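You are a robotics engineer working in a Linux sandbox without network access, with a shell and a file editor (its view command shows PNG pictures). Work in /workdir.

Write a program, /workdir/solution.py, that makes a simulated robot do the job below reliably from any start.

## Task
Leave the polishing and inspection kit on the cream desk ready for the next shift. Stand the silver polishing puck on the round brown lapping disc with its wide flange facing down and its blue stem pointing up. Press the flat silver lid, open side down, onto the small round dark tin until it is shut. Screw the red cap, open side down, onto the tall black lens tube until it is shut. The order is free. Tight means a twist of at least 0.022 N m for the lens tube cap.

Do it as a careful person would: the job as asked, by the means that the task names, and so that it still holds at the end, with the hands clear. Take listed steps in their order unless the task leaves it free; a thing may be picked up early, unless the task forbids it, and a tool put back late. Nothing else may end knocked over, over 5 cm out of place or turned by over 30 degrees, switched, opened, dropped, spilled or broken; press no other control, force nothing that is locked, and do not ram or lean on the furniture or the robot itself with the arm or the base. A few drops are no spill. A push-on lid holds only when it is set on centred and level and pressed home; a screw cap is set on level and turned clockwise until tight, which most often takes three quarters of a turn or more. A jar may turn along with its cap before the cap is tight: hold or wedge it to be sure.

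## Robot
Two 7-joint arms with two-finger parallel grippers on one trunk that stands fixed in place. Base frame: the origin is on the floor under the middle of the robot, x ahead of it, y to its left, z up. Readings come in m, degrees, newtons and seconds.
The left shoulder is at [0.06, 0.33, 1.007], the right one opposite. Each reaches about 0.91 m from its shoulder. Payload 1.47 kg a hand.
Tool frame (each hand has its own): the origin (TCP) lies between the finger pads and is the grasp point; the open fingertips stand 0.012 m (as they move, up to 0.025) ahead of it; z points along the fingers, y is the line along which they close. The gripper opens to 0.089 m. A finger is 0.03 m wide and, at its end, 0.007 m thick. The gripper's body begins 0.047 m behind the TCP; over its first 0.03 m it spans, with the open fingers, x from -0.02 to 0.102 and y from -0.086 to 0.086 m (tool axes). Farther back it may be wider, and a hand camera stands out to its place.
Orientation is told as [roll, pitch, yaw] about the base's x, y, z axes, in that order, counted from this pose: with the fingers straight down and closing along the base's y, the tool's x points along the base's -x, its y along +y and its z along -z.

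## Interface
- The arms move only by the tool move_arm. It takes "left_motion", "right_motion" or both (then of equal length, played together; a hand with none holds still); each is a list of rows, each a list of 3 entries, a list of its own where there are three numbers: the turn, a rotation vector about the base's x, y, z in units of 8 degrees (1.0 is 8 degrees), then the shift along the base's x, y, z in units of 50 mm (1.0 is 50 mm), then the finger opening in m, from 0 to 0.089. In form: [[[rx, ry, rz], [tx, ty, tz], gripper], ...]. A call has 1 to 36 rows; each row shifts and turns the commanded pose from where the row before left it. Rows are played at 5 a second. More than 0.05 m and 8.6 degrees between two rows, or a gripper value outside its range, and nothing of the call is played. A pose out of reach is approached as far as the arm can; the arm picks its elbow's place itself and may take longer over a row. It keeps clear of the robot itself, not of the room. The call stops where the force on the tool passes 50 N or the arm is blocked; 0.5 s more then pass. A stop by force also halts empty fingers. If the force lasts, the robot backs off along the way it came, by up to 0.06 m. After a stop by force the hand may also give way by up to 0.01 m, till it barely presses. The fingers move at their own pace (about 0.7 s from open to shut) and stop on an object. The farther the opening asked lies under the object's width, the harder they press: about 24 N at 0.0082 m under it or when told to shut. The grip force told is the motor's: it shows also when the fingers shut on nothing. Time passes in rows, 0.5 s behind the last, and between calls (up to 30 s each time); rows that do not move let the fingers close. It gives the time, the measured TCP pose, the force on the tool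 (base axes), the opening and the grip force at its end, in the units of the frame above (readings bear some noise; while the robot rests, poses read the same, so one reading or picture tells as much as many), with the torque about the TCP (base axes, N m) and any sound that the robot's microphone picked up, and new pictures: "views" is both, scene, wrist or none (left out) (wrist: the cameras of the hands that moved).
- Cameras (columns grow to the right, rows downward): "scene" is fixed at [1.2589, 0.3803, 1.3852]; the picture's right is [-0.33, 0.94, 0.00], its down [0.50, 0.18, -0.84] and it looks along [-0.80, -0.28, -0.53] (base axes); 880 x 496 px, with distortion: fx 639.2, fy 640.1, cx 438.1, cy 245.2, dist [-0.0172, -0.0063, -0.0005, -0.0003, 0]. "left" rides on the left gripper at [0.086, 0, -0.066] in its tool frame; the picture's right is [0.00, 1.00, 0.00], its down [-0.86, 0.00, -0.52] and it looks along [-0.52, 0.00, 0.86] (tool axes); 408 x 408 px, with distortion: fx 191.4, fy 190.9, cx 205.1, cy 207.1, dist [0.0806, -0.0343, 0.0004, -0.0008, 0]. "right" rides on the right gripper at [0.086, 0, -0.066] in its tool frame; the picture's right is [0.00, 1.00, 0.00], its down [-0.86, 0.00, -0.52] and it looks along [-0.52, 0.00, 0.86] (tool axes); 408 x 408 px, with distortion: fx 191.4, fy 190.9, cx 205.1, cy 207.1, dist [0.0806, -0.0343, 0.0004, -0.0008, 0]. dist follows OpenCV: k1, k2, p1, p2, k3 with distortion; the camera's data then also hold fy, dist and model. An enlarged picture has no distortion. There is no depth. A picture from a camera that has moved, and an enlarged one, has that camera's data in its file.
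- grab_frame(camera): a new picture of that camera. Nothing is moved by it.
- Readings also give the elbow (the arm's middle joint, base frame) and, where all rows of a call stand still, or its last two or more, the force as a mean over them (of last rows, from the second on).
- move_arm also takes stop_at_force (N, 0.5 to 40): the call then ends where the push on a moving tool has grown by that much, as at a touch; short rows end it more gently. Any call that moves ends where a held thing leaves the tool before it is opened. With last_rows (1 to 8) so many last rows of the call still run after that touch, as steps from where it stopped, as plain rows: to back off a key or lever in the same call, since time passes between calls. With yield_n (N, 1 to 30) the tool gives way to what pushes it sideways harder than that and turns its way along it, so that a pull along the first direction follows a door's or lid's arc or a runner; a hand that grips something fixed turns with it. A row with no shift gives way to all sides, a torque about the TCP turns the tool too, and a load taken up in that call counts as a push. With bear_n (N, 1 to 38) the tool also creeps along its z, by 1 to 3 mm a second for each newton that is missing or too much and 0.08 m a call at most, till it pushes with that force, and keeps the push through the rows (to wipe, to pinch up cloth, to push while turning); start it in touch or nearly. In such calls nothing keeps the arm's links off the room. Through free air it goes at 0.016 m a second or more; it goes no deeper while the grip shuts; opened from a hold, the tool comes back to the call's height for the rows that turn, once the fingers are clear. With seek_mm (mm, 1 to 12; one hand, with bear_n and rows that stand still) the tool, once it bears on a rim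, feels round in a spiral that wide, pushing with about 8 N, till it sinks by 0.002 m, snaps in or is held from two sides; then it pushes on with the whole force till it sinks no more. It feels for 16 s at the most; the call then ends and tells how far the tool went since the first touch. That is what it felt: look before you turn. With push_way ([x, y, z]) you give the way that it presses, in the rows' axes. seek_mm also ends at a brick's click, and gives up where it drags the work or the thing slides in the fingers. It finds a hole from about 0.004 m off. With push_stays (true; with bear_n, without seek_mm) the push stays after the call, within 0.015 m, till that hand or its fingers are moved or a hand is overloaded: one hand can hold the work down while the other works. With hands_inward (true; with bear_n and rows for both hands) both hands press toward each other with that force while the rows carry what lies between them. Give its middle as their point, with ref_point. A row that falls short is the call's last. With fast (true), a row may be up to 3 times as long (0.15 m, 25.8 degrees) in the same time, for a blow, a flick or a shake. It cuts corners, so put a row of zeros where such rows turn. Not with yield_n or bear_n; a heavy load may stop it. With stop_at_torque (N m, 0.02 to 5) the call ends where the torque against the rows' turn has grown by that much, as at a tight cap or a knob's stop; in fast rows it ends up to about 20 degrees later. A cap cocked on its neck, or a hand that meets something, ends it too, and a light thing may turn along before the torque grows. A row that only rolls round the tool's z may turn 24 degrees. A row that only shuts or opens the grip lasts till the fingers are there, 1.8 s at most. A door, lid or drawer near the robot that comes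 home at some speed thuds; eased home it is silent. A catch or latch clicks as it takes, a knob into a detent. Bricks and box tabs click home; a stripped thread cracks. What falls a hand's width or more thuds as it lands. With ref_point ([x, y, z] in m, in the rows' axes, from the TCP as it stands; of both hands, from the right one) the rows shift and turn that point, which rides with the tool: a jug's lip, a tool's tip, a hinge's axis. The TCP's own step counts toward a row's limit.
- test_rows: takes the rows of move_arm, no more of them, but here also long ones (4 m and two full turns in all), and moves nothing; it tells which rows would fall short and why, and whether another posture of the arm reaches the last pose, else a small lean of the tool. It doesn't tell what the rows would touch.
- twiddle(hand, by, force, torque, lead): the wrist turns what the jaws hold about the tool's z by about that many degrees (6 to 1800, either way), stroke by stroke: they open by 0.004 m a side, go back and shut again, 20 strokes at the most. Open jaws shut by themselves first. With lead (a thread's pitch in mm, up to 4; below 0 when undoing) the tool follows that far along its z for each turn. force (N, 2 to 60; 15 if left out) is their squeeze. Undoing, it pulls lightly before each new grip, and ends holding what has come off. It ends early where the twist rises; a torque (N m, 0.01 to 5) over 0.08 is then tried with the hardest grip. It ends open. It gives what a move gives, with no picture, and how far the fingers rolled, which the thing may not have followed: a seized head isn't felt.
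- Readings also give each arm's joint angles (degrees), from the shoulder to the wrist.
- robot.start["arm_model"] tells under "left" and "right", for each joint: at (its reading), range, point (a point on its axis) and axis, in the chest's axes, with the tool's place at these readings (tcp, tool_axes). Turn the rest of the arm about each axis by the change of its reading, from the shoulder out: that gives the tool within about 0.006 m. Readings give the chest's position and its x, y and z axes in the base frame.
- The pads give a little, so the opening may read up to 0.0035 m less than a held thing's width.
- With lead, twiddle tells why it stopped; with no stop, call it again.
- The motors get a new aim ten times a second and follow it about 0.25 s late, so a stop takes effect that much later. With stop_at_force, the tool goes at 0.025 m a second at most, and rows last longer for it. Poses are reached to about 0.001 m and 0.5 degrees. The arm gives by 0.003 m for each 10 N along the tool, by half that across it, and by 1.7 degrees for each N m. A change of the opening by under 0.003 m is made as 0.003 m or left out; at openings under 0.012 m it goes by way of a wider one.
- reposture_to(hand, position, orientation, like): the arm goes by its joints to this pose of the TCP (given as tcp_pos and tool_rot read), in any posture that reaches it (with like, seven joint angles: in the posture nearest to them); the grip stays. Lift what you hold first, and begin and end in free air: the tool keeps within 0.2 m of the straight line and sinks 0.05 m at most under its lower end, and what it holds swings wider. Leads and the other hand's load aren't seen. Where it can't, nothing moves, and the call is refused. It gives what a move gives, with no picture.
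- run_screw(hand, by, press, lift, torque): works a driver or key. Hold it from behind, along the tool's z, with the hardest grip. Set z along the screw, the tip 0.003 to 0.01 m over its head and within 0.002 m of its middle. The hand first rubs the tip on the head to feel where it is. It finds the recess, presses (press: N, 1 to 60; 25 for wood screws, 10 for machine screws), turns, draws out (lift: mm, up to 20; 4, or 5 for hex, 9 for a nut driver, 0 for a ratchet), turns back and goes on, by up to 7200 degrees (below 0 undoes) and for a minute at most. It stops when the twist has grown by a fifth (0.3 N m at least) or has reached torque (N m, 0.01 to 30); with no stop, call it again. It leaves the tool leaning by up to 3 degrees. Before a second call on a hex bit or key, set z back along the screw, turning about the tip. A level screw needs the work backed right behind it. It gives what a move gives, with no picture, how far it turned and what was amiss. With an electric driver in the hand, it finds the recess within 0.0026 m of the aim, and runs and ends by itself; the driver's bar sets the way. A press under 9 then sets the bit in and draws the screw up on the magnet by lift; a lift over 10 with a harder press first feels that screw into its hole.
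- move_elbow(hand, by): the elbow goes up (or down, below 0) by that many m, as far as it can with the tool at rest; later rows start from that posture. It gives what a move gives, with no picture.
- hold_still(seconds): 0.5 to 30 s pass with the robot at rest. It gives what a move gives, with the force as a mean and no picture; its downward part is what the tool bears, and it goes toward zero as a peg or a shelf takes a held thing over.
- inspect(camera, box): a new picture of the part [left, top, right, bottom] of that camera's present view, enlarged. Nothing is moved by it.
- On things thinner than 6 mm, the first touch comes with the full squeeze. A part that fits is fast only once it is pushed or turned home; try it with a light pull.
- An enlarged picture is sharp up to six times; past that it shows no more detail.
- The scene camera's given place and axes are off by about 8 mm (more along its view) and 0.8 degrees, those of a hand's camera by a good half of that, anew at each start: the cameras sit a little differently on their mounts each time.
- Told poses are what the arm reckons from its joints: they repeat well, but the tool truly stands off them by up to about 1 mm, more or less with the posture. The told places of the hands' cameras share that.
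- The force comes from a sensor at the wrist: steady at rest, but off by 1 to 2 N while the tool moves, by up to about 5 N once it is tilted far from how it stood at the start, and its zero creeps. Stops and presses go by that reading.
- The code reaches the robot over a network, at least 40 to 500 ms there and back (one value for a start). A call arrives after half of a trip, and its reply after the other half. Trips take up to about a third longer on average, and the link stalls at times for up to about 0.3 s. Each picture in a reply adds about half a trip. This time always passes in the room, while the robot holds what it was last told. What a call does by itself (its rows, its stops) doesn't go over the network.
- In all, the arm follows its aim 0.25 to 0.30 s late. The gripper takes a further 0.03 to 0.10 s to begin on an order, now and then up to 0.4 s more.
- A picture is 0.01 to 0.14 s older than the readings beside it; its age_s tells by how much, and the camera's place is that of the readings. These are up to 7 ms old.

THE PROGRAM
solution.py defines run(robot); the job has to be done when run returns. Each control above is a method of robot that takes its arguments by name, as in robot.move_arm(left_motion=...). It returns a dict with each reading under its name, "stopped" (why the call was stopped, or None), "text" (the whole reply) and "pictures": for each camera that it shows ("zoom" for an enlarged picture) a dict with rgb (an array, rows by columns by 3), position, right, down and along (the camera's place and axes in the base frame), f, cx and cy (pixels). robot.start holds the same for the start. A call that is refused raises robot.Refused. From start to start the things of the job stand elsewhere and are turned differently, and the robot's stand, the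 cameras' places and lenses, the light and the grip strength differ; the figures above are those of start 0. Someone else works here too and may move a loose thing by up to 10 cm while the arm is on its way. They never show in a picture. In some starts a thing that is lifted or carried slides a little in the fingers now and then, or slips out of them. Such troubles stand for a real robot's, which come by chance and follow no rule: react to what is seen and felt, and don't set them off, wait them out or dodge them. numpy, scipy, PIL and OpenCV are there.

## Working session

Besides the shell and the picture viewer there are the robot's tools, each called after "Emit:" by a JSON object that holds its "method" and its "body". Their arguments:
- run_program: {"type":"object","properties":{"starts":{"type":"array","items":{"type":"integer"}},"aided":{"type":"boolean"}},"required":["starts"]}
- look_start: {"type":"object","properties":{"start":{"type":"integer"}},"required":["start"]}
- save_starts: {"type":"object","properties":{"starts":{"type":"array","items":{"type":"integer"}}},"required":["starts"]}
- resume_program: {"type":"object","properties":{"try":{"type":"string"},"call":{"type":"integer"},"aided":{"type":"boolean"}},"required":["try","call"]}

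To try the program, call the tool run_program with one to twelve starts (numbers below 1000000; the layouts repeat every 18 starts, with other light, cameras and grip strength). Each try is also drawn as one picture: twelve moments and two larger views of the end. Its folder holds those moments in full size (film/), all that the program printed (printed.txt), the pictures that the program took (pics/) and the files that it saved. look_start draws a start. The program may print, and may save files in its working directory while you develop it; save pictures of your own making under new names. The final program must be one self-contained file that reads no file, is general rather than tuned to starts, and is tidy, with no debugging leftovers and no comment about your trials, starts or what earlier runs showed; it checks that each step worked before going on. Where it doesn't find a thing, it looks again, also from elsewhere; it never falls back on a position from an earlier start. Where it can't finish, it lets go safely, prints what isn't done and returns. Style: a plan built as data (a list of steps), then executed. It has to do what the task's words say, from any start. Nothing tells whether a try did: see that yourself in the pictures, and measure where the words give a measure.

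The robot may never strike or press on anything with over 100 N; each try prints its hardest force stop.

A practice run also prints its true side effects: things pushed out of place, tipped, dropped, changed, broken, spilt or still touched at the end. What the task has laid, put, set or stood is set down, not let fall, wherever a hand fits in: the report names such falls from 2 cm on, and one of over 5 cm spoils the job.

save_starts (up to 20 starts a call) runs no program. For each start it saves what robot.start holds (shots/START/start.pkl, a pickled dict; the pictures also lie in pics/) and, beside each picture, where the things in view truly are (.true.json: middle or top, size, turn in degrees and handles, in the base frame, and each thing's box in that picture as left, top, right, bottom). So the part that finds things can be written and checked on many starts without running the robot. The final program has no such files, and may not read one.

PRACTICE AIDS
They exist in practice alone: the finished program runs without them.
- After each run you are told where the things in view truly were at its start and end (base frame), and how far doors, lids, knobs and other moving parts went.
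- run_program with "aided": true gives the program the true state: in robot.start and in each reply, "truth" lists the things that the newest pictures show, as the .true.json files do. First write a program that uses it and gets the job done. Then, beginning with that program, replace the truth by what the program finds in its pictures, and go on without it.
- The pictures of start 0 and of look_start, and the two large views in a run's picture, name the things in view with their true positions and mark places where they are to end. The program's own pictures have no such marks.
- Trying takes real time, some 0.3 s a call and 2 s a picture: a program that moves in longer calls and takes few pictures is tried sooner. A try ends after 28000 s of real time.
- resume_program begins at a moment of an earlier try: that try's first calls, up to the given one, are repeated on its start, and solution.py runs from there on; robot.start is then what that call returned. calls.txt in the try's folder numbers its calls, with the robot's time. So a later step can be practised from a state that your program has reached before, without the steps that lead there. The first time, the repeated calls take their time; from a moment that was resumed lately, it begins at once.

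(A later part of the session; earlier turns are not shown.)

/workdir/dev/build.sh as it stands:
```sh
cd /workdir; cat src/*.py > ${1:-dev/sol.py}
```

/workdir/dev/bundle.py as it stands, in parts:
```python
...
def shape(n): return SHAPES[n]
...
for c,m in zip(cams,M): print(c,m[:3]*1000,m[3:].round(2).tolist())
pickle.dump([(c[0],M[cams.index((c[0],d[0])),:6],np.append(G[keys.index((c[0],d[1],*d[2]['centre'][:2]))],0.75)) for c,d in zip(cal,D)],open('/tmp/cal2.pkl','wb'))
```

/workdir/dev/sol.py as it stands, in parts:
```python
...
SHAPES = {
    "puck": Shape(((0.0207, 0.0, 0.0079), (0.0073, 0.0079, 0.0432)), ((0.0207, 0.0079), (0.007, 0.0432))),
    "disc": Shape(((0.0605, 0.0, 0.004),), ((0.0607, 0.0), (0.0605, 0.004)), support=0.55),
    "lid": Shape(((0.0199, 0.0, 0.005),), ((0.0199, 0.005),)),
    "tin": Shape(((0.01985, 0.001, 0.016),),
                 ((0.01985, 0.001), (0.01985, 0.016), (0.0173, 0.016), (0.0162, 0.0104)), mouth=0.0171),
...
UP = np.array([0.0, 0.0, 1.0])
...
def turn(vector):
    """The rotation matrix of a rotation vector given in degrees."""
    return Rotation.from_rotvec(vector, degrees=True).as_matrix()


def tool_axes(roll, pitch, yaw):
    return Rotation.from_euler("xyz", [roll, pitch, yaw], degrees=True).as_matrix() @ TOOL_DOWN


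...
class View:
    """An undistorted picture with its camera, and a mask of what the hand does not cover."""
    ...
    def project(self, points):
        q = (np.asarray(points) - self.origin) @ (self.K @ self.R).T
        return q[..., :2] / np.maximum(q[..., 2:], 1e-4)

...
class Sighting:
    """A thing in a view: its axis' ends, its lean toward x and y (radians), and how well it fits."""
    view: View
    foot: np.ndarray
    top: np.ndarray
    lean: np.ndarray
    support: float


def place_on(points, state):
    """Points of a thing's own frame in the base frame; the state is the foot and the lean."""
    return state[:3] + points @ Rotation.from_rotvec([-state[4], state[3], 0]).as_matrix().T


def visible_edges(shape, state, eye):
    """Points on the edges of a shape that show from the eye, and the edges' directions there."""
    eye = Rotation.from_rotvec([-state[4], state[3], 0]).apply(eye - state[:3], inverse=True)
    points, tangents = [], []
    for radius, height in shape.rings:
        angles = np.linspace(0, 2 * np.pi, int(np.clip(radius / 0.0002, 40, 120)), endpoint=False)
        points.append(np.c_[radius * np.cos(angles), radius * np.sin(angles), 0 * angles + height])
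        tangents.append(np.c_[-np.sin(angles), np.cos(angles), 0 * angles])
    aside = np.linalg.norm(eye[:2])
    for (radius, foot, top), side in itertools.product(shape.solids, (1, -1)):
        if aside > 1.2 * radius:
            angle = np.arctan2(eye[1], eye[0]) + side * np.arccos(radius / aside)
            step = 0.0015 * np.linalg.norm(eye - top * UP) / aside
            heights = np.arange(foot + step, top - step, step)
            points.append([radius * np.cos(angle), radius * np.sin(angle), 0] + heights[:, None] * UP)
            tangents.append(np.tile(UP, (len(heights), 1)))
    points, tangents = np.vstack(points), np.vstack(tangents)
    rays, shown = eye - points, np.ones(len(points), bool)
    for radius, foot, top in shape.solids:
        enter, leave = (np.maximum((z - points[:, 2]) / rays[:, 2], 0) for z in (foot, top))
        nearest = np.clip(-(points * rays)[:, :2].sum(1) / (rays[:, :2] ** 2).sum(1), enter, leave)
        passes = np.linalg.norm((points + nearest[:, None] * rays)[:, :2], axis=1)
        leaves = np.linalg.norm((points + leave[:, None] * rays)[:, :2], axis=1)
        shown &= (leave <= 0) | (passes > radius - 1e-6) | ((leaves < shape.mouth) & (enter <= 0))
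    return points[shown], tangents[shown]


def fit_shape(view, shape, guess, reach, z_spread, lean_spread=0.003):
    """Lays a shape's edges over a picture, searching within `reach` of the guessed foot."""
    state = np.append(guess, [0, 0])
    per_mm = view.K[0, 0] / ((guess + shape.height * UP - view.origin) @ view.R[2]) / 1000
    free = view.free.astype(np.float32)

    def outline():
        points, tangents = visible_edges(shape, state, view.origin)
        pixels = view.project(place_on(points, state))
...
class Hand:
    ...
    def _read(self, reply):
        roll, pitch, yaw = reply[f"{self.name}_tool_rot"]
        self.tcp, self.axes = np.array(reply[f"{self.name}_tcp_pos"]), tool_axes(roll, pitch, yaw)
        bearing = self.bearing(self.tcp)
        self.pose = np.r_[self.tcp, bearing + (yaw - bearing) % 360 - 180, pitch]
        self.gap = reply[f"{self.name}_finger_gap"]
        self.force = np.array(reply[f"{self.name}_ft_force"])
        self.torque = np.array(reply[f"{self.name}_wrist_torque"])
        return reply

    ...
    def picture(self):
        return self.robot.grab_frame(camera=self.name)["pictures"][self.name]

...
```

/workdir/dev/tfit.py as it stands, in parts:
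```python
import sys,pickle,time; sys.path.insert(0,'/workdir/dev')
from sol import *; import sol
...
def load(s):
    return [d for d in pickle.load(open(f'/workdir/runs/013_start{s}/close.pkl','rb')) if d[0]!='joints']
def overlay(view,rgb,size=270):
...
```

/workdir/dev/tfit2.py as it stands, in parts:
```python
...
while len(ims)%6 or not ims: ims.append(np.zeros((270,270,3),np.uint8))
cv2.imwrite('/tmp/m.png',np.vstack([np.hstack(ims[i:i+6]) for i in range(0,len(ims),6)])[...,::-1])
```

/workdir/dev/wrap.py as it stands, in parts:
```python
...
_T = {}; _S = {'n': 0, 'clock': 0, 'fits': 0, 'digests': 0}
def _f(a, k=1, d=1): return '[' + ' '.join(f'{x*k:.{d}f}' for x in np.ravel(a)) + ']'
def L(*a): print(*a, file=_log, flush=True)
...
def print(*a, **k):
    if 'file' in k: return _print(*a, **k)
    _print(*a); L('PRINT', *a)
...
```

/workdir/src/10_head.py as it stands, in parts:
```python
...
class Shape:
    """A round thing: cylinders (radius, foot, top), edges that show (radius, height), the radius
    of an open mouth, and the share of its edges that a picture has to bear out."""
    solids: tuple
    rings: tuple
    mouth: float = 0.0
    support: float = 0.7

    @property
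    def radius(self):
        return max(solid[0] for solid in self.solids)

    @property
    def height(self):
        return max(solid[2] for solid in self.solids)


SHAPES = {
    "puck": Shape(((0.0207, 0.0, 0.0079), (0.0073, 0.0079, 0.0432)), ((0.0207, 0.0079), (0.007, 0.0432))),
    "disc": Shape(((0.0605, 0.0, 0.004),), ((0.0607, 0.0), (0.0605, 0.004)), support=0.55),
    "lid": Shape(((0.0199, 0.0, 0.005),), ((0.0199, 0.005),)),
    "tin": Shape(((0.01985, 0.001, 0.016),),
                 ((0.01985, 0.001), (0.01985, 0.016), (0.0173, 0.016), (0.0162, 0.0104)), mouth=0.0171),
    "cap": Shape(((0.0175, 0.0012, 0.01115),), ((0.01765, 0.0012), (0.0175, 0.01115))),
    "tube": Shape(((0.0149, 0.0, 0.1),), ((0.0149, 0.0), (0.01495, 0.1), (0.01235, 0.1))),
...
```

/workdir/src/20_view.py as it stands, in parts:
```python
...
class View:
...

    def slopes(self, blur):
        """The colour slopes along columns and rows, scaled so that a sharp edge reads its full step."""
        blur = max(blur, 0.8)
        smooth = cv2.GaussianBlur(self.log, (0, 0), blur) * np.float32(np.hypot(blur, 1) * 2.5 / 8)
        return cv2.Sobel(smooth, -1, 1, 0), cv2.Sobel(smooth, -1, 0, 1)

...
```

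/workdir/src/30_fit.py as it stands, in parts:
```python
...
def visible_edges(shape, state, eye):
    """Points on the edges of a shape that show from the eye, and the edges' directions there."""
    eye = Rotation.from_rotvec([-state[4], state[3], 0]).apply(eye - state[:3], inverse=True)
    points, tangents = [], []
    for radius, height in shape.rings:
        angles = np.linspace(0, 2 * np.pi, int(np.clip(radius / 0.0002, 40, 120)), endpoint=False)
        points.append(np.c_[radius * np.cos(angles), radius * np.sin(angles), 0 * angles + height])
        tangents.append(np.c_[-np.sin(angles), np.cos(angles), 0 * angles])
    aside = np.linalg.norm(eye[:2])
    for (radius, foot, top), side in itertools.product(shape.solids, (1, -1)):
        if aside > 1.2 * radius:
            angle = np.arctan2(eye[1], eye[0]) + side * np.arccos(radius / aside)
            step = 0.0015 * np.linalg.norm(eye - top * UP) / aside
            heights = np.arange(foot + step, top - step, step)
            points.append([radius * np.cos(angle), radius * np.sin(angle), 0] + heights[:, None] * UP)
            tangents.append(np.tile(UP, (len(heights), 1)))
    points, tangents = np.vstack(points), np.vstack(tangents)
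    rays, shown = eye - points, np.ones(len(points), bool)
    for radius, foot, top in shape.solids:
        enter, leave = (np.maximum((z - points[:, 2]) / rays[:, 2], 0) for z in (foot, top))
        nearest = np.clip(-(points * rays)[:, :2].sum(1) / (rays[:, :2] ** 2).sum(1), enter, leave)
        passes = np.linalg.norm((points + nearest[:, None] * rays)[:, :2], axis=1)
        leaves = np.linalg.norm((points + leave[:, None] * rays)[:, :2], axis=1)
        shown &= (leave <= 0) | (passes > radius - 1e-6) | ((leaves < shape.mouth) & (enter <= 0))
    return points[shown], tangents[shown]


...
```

```bash
cd /workdir && cat dev/tfit.py | head -12; python - <<'E'
import re
s=open('src/30_fit.py').read()
head=s[:s.index('def fit_shape')]
head=head.replace('''def place_on(points, state):
    """Points of a thing's own frame in the base frame; the state is the foot and the lean."""
    return state[:3] + points @ Rotation.from_rotvec([-state[4], state[3], 0]).as_matrix().T
''','''def place_on(points, state):
    """Points of a thing's own frame in the base frame; its state is its foot and its lean."""
    return state[:3] + points @ turn([-state[4], state[3], 0]).T
''').replace('''Rotation.from_rotvec([-state[4], state[3], 0]).apply(eye - state[:3], inverse=True)''','''(eye - state[:3]) @ turn([-state[4], state[3], 0])''').replace("its lean toward x and y (radians)","its lean toward x and y")
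new='''def fit_shape(view, shape, guess, freedoms):
    """Lays a shape's edges over a picture. Each freedom is the most by which the thing's state may
    differ from the guess in one way; the first two are plain shifts."""
    per_mm = view.K[0, 0] / ((guess[:3] + shape.height * UP - view.origin) @ view.R[2]) / 1000
    free = view.free.astype(np.float32)

    def outline(shares):
        state = guess + shares @ freedoms
        points, tangents = visible_edges(shape, state, view.origin)
        pixels = view.project(place_on(points, state))
        along = view.project(place_on(points + 1e-4 * tangents, state)) - pixels
        return points, pixels, along[:, ::-1] * [1, -1] / np.linalg.norm(along, axis=1, keepdims=True)

    def contrast(slopes, spots, normals):
        """The step in colour across the edges at these spots, and whether the spots are in sight."""
        spots = spots.astype(np.float32)
        dx, dy, seen = (cv2.remap(image, spots, None, cv2.INTER_LINEAR) for image in (*slopes, free))
        step = np.linalg.norm(dx * normals[:, None, :1] + dy * normals[:, None, 1:], axis=2)
        return step * (seen == 1), seen == 1

    def search(middle, spans, blur):
        """The best of a grid of shares of the freedoms, spaced to suit the blur."""
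        slopes, trials = view.slopes(blur * per_mm), []
        steps = blur / sweeps
        grids = [np.unique(np.clip(m + step * np.arange(-(span // step), span // step + 1), -1, 1))
                 for m, span, step in zip(middle, spans, steps)]
        shifts = np.array(list(itertools.product(*grids[:2])))
        for rest in itertools.product(*grids[2:]):
            shares = np.r_[middle[:2], rest]
            points, _, normals = outline(shares)
            spots = place_on(points, guess + shares @ freedoms)[:, None] + (shifts - middle[:2]) @ freedoms[:2, :3]
            step, seen = contrast(slopes, view.project(spots), normals)
            merit = np.where(seen, step / (step + 0.25), 0.3).mean(0)
            trials.append((merit.max(), *shifts[merit.argmax()], *rest))
        return np.array(max(trials)[1:])

    shares = np.zeros(len(freedoms))
    points, pixels, normals = outline(shares)
    moves = [((view.project(place_on(points, guess + way / 10)) - pixels) * normals).sum(1) for way in freedoms]
    sweeps = 10 * np.percentile(np.abs(moves), 90, axis=1) / per_mm
    shares = search(shares, np.ones(len(shares)), 1.0)
    shares = search(shares, 1.7 / sweeps, 0.4)
    slopes = view.slopes(0.17 * per_mm)
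    for span in (1.0, 0.8, 0.6, 0.6):
        points, pixels, normals = outline(shares)
        offsets = np.linspace(-1, 1, 31) * max(span * per_mm, 1.5)
        step, seen = contrast(slopes, pixels[:, None] + offsets[:, None] * normals[:, None], normals)
        peaks = (step > np.roll(step, 1, 1)) & (step >= np.roll(step, -1, 1)) & seen.all(1, keepdims=True)
        merit = np.where(peaks, np.sqrt(step), 0) * np.hanning(len(offsets)) ** 0.5
        best = merit.argmax(1)
        strength = np.where(merit.max(1) > 0, step[np.arange(len(step)), best], 0)
        found, weights = pixels + offsets[best, None] * normals, np.minimum(strength / 0.2, 1)

        def misfit(trial):
            miss = ((view.project(place_on(points, guess + trial @ freedoms)) - found) * normals).sum(1) / per_mm
            return weights * np.arctan(miss / 0.4)

        shares = least_squares(lambda trial: np.r_[misfit(trial), trial], shares, bounds=(-1, 1)).x
    shown, state = seen.all(1), guess + shares @ freedoms
    borne_out = (strength > 0.08) & (abs(misfit(shares)) < 0.8 * weights)
    support = float(borne_out.sum() / max(shown.sum(), 0.35 * len(shown)))
    return Sighting(view, state[:3], place_on(shape.height * UP, state), state[3:], support)
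'''
open('src/30_fit.py','w').write(head+new)
E
cat > dev/tf.py <<'E'
import sys,pickle,json,glob,time; sys.path.insert(0,'/workdir/dev')
import os; os.system('sh /workdir/dev/build.sh')
from sol import *
import sol
class H: pass
def fake(o,a,m):
    h=H(); h.tcp=np.array(o[a+'_tcp_pos']); h.axes=tool_axes(*o[a+'_tool_rot']); h.gap=o[a+'_finger_gap']; h.mount=m; return h
def old():
    cal=pickle.load(open('/tmp/cal2.pkl','rb'))
    def load(s):
        out=[]; f=open(f'/workdir/runs/013_start{s}/close.pkl','rb')
        while True:
            try: x=pickle.load(f)
            except EOFError: return out
            out+= x if isinstance(x,list) else [x]
    D=[d for s in(4,5,12,16) for h in('left','right') for d in load(s) if d[0]==h]
    return [(s,d[1],View(d[5],fake(d[3],d[0],m)),g) for d,(s,m,g) in zip(D,cal)]
def view_of(v):
    w=View.__new__(View); vars(w).update(v); w.log=np.log(v['log'].astype(np.float32)+20); return w
def saved(p):
    v,name,guess,a=pickle.load(open(p,'rb')); return view_of(v),name,guess,a
def overlay(view,name,r,txt='',size=300):
    st=np.r_[r.foot,r.lean]; im=(np.exp(view.log)-20).clip(0,255); im=255*(im/np.percentile(im,99.5)).clip(0,1)**0.7
    im[~view.free]=im[~view.free]*0.8+[0,0,40]; im=im.clip(0,255).astype(np.uint8)
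    for p in view.project(place_on(visible_edges(SHAPES[name],st,view.origin)[0],st))[::2]: cv2.circle(im,tuple(p.round().astype(int).tolist()),1,(0,255,0),-1)
    im=cv2.resize(im,(size,size),interpolation=cv2.INTER_AREA); cv2.putText(im,txt,(2,12),0,0.42,(0,255,255)); return im
def show(ims,cols=5):
    while len(ims)%cols: ims.append(np.zeros_like(ims[0]))
    cv2.imwrite('/tmp/m.png',np.vstack([np.hstack(ims[i:i+cols]) for i in range(0,len(ims),cols)])[...,::-1])
def f(a,k=1,d=1): return '['+' '.join(f'{x*k:.{d}f}' for x in np.ravel(a))+']'
E
cp /tmp/cal2.pkl dev/cal2.pkl; sed -i 's#/tmp/cal2.pkl#/workdir/dev/cal2.pkl#' dev/tf.py
python - <<'E'
import sys; sys.path.insert(0,'/workdir/dev')
from tf import *
D=old(); print(len(D), {n:sum(d[1]==n for d in D) for n in SHAPES})
def scan(name,rs,hs,front):
    M=np.zeros((len(hs),len(rs))); cnt=0
    for s,n,v,g in D:
        if n!=name: continue
        per=v.K[0,0]/np.linalg.norm(g-v.origin)/1000
        if per<4: continue
        sl=v.slopes(0.17*per); a0=np.arctan2(*(v.origin-g)[1::-1]); cnt+=1
        ang=a0+np.radians(np.arange(-front,front+1,3.))
        for i,h in enumerate(hs):
            for j,r in enumerate(rs):
                P=g+np.c_[r*np.cos(ang),r*np.sin(ang),0*ang+h]/1000; T=np.c_[-np.sin(ang),np.cos(ang),0*ang]
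                p=v.project(P); t=v.project(P+1e-4*T)-p; nn=t[:,::-1]*[1,-1]/np.linalg.norm(t,axis=1,keepdims=True)
                dx,dy=(cv2.remap(x,p[:,None].astype(np.float32),None,cv2.INTER_LINEAR)[:,0] for x in sl)
                st=np.linalg.norm(dx*nn[:,:1]+dy*nn[:,1:],axis=1); M[i,j]+=(st/(st+0.25)).mean()
    M/=cnt; print(name,cnt,'   ',' '.join(f'{r:4.1f}' for r in rs))
    for h,row in zip(hs,M): print(f'{h:7.1f}   ',' '.join(f'{x*100:4.0f}' for x in row))
scan('lid',np.arange(19.2,21.9,0.25),np.arange(6,-0.6,-0.5),85)
scan('puck',np.arange(19.5,22.7,0.25),np.r_[np.arange(9,5,-0.5),2,1,0.5,0],85)
E
```

```text
import sys,pickle,time; sys.path.insert(0,'/workdir/dev')
from sol import *; import sol
np.set_printoptions(precision=1,suppress=True,linewidth=200)
def load(s):
    return [d for d in pickle.load(open(f'/workdir/runs/013_start{s}/close.pkl','rb')) if d[0]!='joints']
def overlay(view,rgb,size=270):
    im=cv2.resize(rgb,None,fx=2,fy=2,interpolation=cv2.INTER_CUBIC)
    for p in view.project(place_on(DEBUG['points'],DEBUG['state'])): cv2.circle(im,tuple((p*2+.5).round().astype(int).tolist()),2,(0,255,0),-1)
    return cv2.resize(im,(size,size),interpolation=cv2.INTER_AREA)
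if __name__=='__main__':
  for s in sys.argv[1:]:
    ims=[]
96 {'puck': 16, 'disc': 16, 'lid': 16, 'tin': 16, 'cap': 16, 'tube': 16}
lid 16     19.2 19.4 19.7 19.9 20.2 20.4 20.7 20.9 21.2 21.4 21.7
    6.0      12   33   60   72   56   37   33   35   35   31   29
    5.5      13   36   63   73   54   33   32   37   35   30   29
    5.0      15   40   64   71   51   32   34   39   34   29   29
    4.5      20   42   63   66   49   33   35   38   33   29   30
    4.0      24   43   59   61   49   35   36   37   33   30   30
    3.5      28   42   54   57   51   38   36   35   33   30   31
    3.0      30   40   48   54   53   40   34   34   33   31   32
    2.5      30   36   44   53   55   41   33   34   33   32   33
    2.0      28   32   41   52   55   42   33   33   34   34   34
    1.5      26   29   39   51   55   43   33   33   35   36   35
    1.0      24   28   38   49   53   44   33   33   36   37   35
    0.5      23   27   37   47   52   46   34   34   38   37   34
    0.0      23   27   35   43   51   47   35   35   38   37   34
   -0.5      23   27   32   41   50   48   37   36   39   37   34
puck 16     19.5 19.8 20.0 20.2 20.5 20.8 21.0 21.2 21.5 21.8 22.0 22.2 22.5
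    9.0       8    9   15   33   52   59   49   40   35   32   28   26   25
    8.5       8    8   13   32   55   63   50   36   33   33   30   27   23
    8.0       8    8   13   34   57   65   49   33   32   35   32   26   22
    7.5       8    9   14   36   58   64   48   31   33   37   32   24   20
    7.0       8   10   16   37   57   62   47   32   34   38   30   23   19
    6.5       9   12   20   37   54   58   48   34   35   36   29   22   20
    6.0      11   15   22   35   50   56   50   37   34   34   28   22   20
    5.5      13   17   22   32   46   54   52   38   33   32   27   22   20
    2.0      18   18   19   20   29   41   48   44   31   29   31   29   26
    1.0      17   18   18   18   25   36   45   46   37   29   30   32   29
    0.5      17   17   17   17   23   33   44   48   38   29   31   33   29
    0.0      16   17   16   17   21   32   44   48   39   30   31   33   30
```

```bash
cd /workdir && python - <<'E'
s=open('src/10_head.py').read()
s=s.replace('''    "lid": Shape(((0.0199, 0.0, 0.005),), ((0.0199, 0.005),)),''','''    "lid": Shape(((0.02095, 0.0011, 0.0044), (0.01985, 0.0044, 0.0052)),
                 ((0.02095, 0.0011), (0.02095, 0.0044), (0.01985, 0.0052))),''')
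s=s.replace('''    "puck": Shape(((0.0207, 0.0, 0.0079), (0.0073, 0.0079, 0.0432)), ((0.0207, 0.0079), (0.007, 0.0432))),''','''    "puck": Shape(((0.02175, 0.001, 0.0071), (0.0207, 0.0071, 0.0079), (0.0073, 0.0079, 0.0432)),
                  ((0.02175, 0.0071), (0.0207, 0.0079), (0.007, 0.0432))),''')
open('src/10_head.py','w').write(s)
E
cat > dev/t1.py <<'E'
import sys; sys.path.insert(0,'/workdir/dev')
from tf import *
D=old(); rng=np.random.default_rng(0); E={}; W={}; ims=[]; t=time.time()
def fr(reach,dz): return np.array([[reach,0,0,0,0],[0,reach,0,0,0],[0,0,dz,0,0]])
for s,n,v,g in D:
    for k in range(2):
        r=fit_shape(v,SHAPES[n],np.r_[g+rng.uniform(-1,1,3)*[0.008,0.008,0.0005],0,0],fr(0.012,0.0015))
        e=(r.foot-g)*1000; E.setdefault(n,[]).append([*e,r.support])
        if (abs(e[:2]).max()>1 or r.support<0.6) and len(ims)<15: ims.append(overlay(v,n,r,f'{s} {f(e)} {r.support:.2f}'))
    for m in SHAPES:
        if m in('lid','puck','tin','cap') and rng.random()<0.5:
            a=rng.uniform(0,6.3); off=np.array([np.cos(a),np.sin(a),0])*(rng.uniform(0.019,0.03) if m==n else 0.004)
            r=fit_shape(v,SHAPES[m],np.r_[g+off,0,0],fr(0.012,0.0015)); W.setdefault(m,[]).append((round(r.support,2),n))
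print(time.time()-t)
for n,e in E.items():
    e=np.array(e); print(n,'mean',e.mean(0).round(2).tolist(),'sd',e.std(0).round(2).tolist(),'max',abs(e).max(0).round(2).tolist(),'minsup',e[:,3].min().round(2), sorted(W.get(n,[]))[::-1][:5])
if ims: show(ims)
E
python dev/t1.py
```

```text
14.974342584609985
puck mean [0.53, -0.02, 0.03, 0.88] sd [3.26, 4.37, 0.59, 0.21] max [12.89, 17.39, 1.88, 1.0] minsup 0.24 [(0.66, 'tube'), (0.64, 'lid'), (0.63, 'lid'), (0.62, 'tin'), (0.61, 'lid')]
disc mean [-0.07, -0.13, 0.79, 0.86] sd [0.3, 0.2, 0.37, 0.08] max [0.76, 0.47, 1.85, 0.95] minsup 0.64 []
tin mean [-0.0, 0.0, 0.16, 0.95] sd [0.1, 0.11, 0.22, 0.02] max [0.23, 0.28, 0.59, 0.99] minsup 0.91 [(0.55, 'tube'), (0.54, 'tube'), (0.52, 'tube'), (0.5, 'cap'), (0.49, 'tin')]
lid mean [0.0, 0.01, -0.05, 0.93] sd [0.13, 0.13, 0.25, 0.04] max [0.29, 0.28, 0.65, 0.99] minsup 0.85 [(0.68, 'tin'), (0.65, 'tin'), (0.63, 'puck'), (0.61, 'tin'), (0.59, 'cap')]
tube mean [0.01, -0.01, 0.59, 0.99] sd [0.1, 0.22, 0.39, 0.01] max [0.17, 0.49, 1.77, 1.0] minsup 0.97 []
cap mean [0.01, 0.03, 0.16, 1.0] sd [0.09, 0.14, 0.21, 0.0] max [0.23, 0.31, 0.48, 1.0] minsup 0.99 [(0.79, 'tin'), (0.78, 'tin'), (0.77, 'tin'), (0.72, 'tin'), (0.69, 'tin')]
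```

View /tmp/m.png

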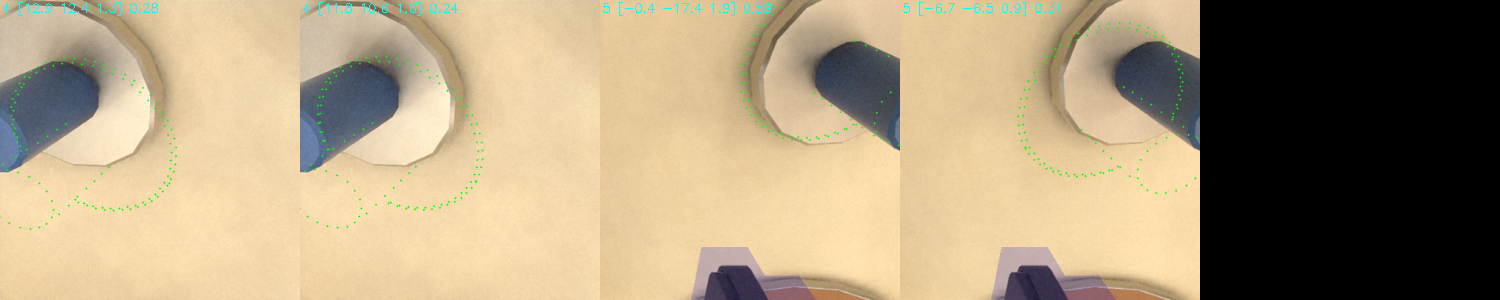

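```bash
cd /workdir && grep -E "FIT (13|16|17|23|25|26|27|28|29) " runs/014_start13/log.txt | cut -c1-150; cat > dev/t2.py <<'E'
import sys; sys.path.insert(0,'/workdir/dev')
from tf import *
ims=[]
for k in (16,17,27,28,21,32,38,44):
    v,n,g,a=saved(f'/workdir/runs/014_start13/fit{k:02d}.pkl')
    side=v.R[0]*[1,1,0]; side/=np.linalg.norm(side); fw=np.cross(side,UP); fw*=np.sign(fw@(v.origin-g))
    F=np.array([np.r_[0.006*fw,0,0],np.r_[0.008*UP,0,0],np.r_[0,0,0,15*fw[:2]],np.r_[0.0006*side,0,0]])
    t=time.time(); r=fit_shape(v,SHAPES[n],np.r_[g-0.002*UP,0,0],F); d=r.foot-g
    txt=f'{k} {f([d@fw,d@side,d[2]],1000)} L{r.lean@fw[:2]:.1f} s{r.support:.2f}'; print(n,txt,f(r.foot,1000),f'{time.time()-t:.2f}s'); ims.append(overlay(v,n,r,txt))
for k,z in ((13,.75),(23,.75),(25,.75),(29,.7665)):
    v,n,g,a=saved(f'/workdir/runs/014_start13/fit{k:02d}.pkl')
    r=fit_shape(v,SHAPES[n],np.r_[g[:2],z,0,0],np.diag([0.012,0.012,0.0015,0,0])[:3]); print(k,f(r.foot,1000),r.support); ims.append(overlay(v,n,r,str(k)))
show(ims,4)
E
python dev/t2.py
```

```text
   FIT 13 lid [578.51 -201.47 755.66] d [-1.49 3.95 5.72] lean [-0.0 0.0] sup 0.95 true [0.58, -0.207] 0.75 0
   FIT 16 cap [596.94 -246.96 863.56] d [1.34 0.46 -1.33] lean [0.5 -0.4] sup 0.96 true [0.595, -0.248] 0.862 0
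   FIT 17 cap [651.37 -235.61 855.51] d [10.33 5.85 -2.55] lean [-2.5 -5.6] sup 0.72 true [0.639, -0.242] 0.856 0
   FIT 23 lid [578.45 -201.73 755.61] d [-1.12 3.27 5.67] lean [-0.0 0.0] sup 0.95 true [0.58, -0.207] 0.75 0
   FIT 25 lid [580.04 -205.50 751.05] d [0.04 -0.50 1.11] lean [-0.0 0.0] sup 1.00 true [0.58, -0.207] 0.75 0
   FIT 26 tin [595.64 -71.34 750.29] d [-1.16 -0.94 0.35] lean [0.0 0.0] sup 0.94 true [0.595, -0.072] 0.75 0
   FIT 27 lid [555.94 -90.65 780.24] d [-0.91 -0.24 -0.39] lean [0.7 0.0] sup 0.99 true [0.555, -0.092] 0.779 0
   FIT 28 lid [595.80 -72.14 772.33] d [-0.03 -0.01 -0.02] lean [0.2 0.4] sup 0.99 true [0.595, -0.073] 0.772 1
   FIT 29 lid [600.13 -69.19 771.08] d [4.49 2.16 3.80] lean [0.0 0.0] sup 1.00 true [0.596, -0.072] 0.767 0
cap 16 [-0.9 -0.1 -3.4] L4.3 s0.96 [594.7 -247.5 861.5] 0.08s
cap 17 [5.6 -0.1 2.2] L12.8 s0.82 [646.6 -240.5 860.2] 0.07s
lid 27 [-1.6 -0.1 -1.2] L1.2 s0.98 [555.3 -91.0 779.5] 0.11s
lid 28 [-0.7 0.0 -0.8] L0.9 s0.99 [595.2 -72.4 771.6] 0.11s
puck 21 [-6.0 -0.1 3.2] L10.8 s0.41 [545.2 109.8 771.9] 0.11s
puck 32 [-0.2 0.6 -3.2] L-0.2 s0.59 [550.6 108.5 765.0] 0.11s
puck 38 [-0.6 0.2 -0.7] L-0.4 s0.51 [548.8 108.2 768.5] 0.11s
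puck 44 [0.5 0.6 -0.0] L-0.0 s0.59 [549.6 108.4 768.4] 0.11s
13 [580.1 -205.2 750.6] 0.9354838709677419
23 [580.0 -205.2 751.0] 0.9032258064516129
25 [580.0 -205.5 750.7] 0.9395161290322581
29 [596.2 -71.2 767.3] 0.9516129032258065
```

View /tmp/m.png

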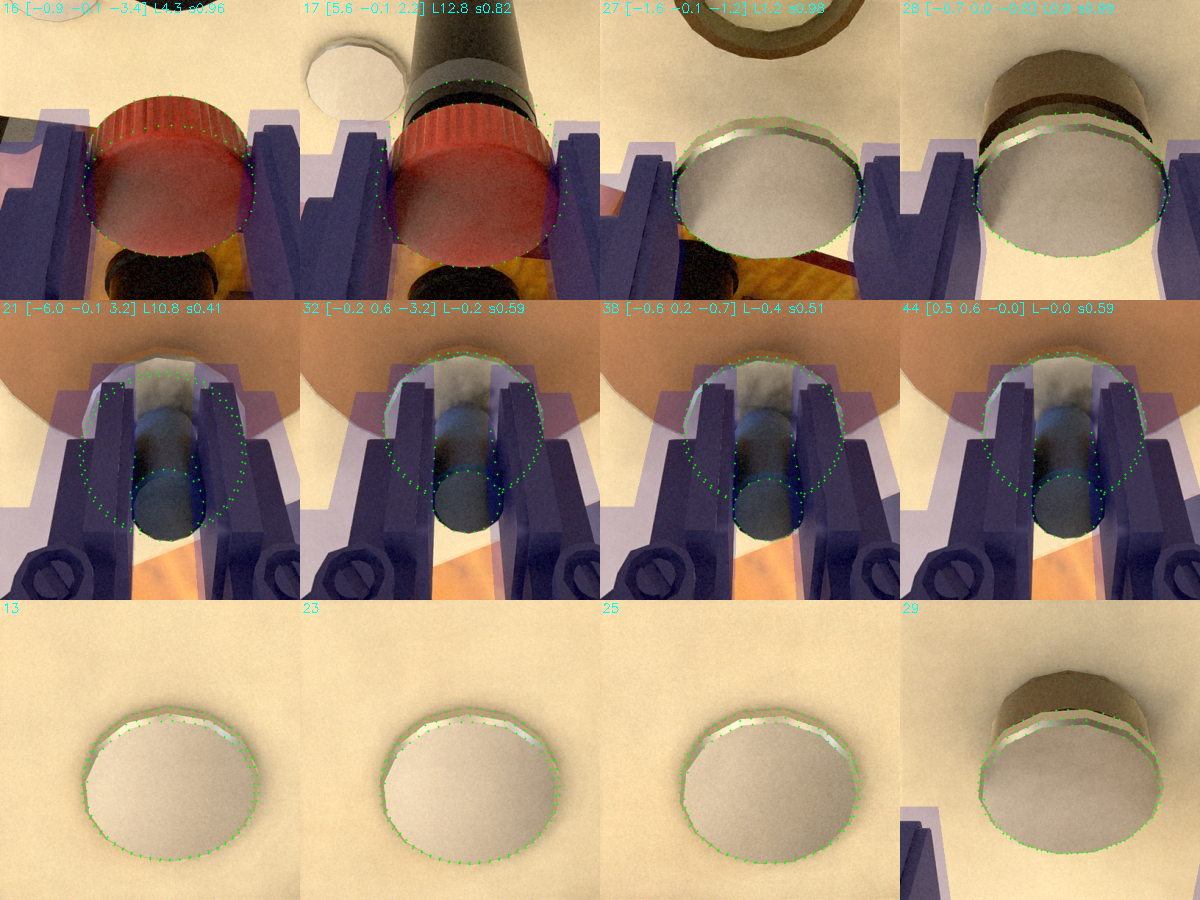

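```bash
cd /workdir && python - <<'E'
s=open('src/10_head.py').read()
s=s.replace('''    """A round thing: cylinders (radius, foot, top), edges that show (radius, height), the radius
    of an open mouth, and the share of its edges that a picture has to bear out."""
    solids: tuple
    rings: tuple
    mouth: float = 0.0
    support: float = 0.7
''','''    """A round thing: cylinders (radius, foot, top), edges that show (radius, height), the radius
    of an open mouth, the share of its edges that a picture has to bear out, and whether it is
    known by its red outline alone."""
    solids: tuple
    rings: tuple
    mouth: float = 0.0
    support: float = 0.72
    red: bool = False
''')
s=s.replace('''((0.01765, 0.0012), (0.0175, 0.01115))),''','''((0.01765, 0.0012), (0.0175, 0.01115)), red=True),''')
open('src/10_head.py','w').write(s)
s=open('src/20_view.py').read()
s=s.replace('''    def slopes(self, blur):
        """The colour slopes along columns and rows, scaled so that a sharp edge reads its full step."""
        blur = max(blur, 0.8)
        smooth = cv2.GaussianBlur(self.log, (0, 0), blur)''','''    def slopes(self, blur, red):
        """The slopes of colour, or of redness, along columns and rows; a sharp edge reads its step."""
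        blur, log = max(blur, 0.8), np.dstack([self.log[..., 0] - self.log[..., 1]] * 3) / 3 if red else self.log
        smooth = cv2.GaussianBlur(log, (0, 0), blur)''')
open('src/20_view.py','w').write(s)
s=open('src/30_fit.py').read()
s=s.replace("view.slopes(blur * per_mm)","view.slopes(blur * per_mm, shape.red)").replace("view.slopes(0.17 * per_mm)","view.slopes(0.17 * per_mm, shape.red)")
s=s.replace('''    return points[shown], tangents[shown]''','''    if shape.red:
        shown &= (points[:, 2] < shape.height) | (points[:, :2] @ eye[:2] < shape.radius ** 2)
    return points[shown], tangents[shown]''')
open('src/30_fit.py','w').write(s)
E
python dev/t1.py | grep cap; python dev/t2.py | grep cap
```

```text
tin mean [-0.0, 0.0, 0.16, 0.95] sd [0.1, 0.11, 0.22, 0.02] max [0.23, 0.28, 0.59, 0.99] minsup 0.91 [(0.55, 'tube'), (0.54, 'tube'), (0.52, 'tube'), (0.5, 'cap'), (0.49, 'tin')]
lid mean [0.0, 0.01, -0.05, 0.93] sd [0.13, 0.13, 0.25, 0.04] max [0.29, 0.28, 0.65, 0.99] minsup 0.85 [(0.68, 'tin'), (0.65, 'tin'), (0.63, 'puck'), (0.61, 'tin'), (0.59, 'cap')]
cap mean [-0.01, 0.03, -0.19, 1.0] sd [0.09, 0.14, 0.17, 0.0] max [0.23, 0.31, 0.56, 1.0] minsup 0.99 [(0.17, 'cap'), (0.16, 'cap'), (0.15, 'cap'), (0.12, 'puck'), (0.12, 'cap')]
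cap 16 [-0.4 -0.1 -2.7] L3.5 s0.89 [595.2 -247.4 862.2] 0.06s
cap 17 [-1.6 0.2 -2.3] L4.8 s0.86 [639.5 -241.9 855.8] 0.07s
```

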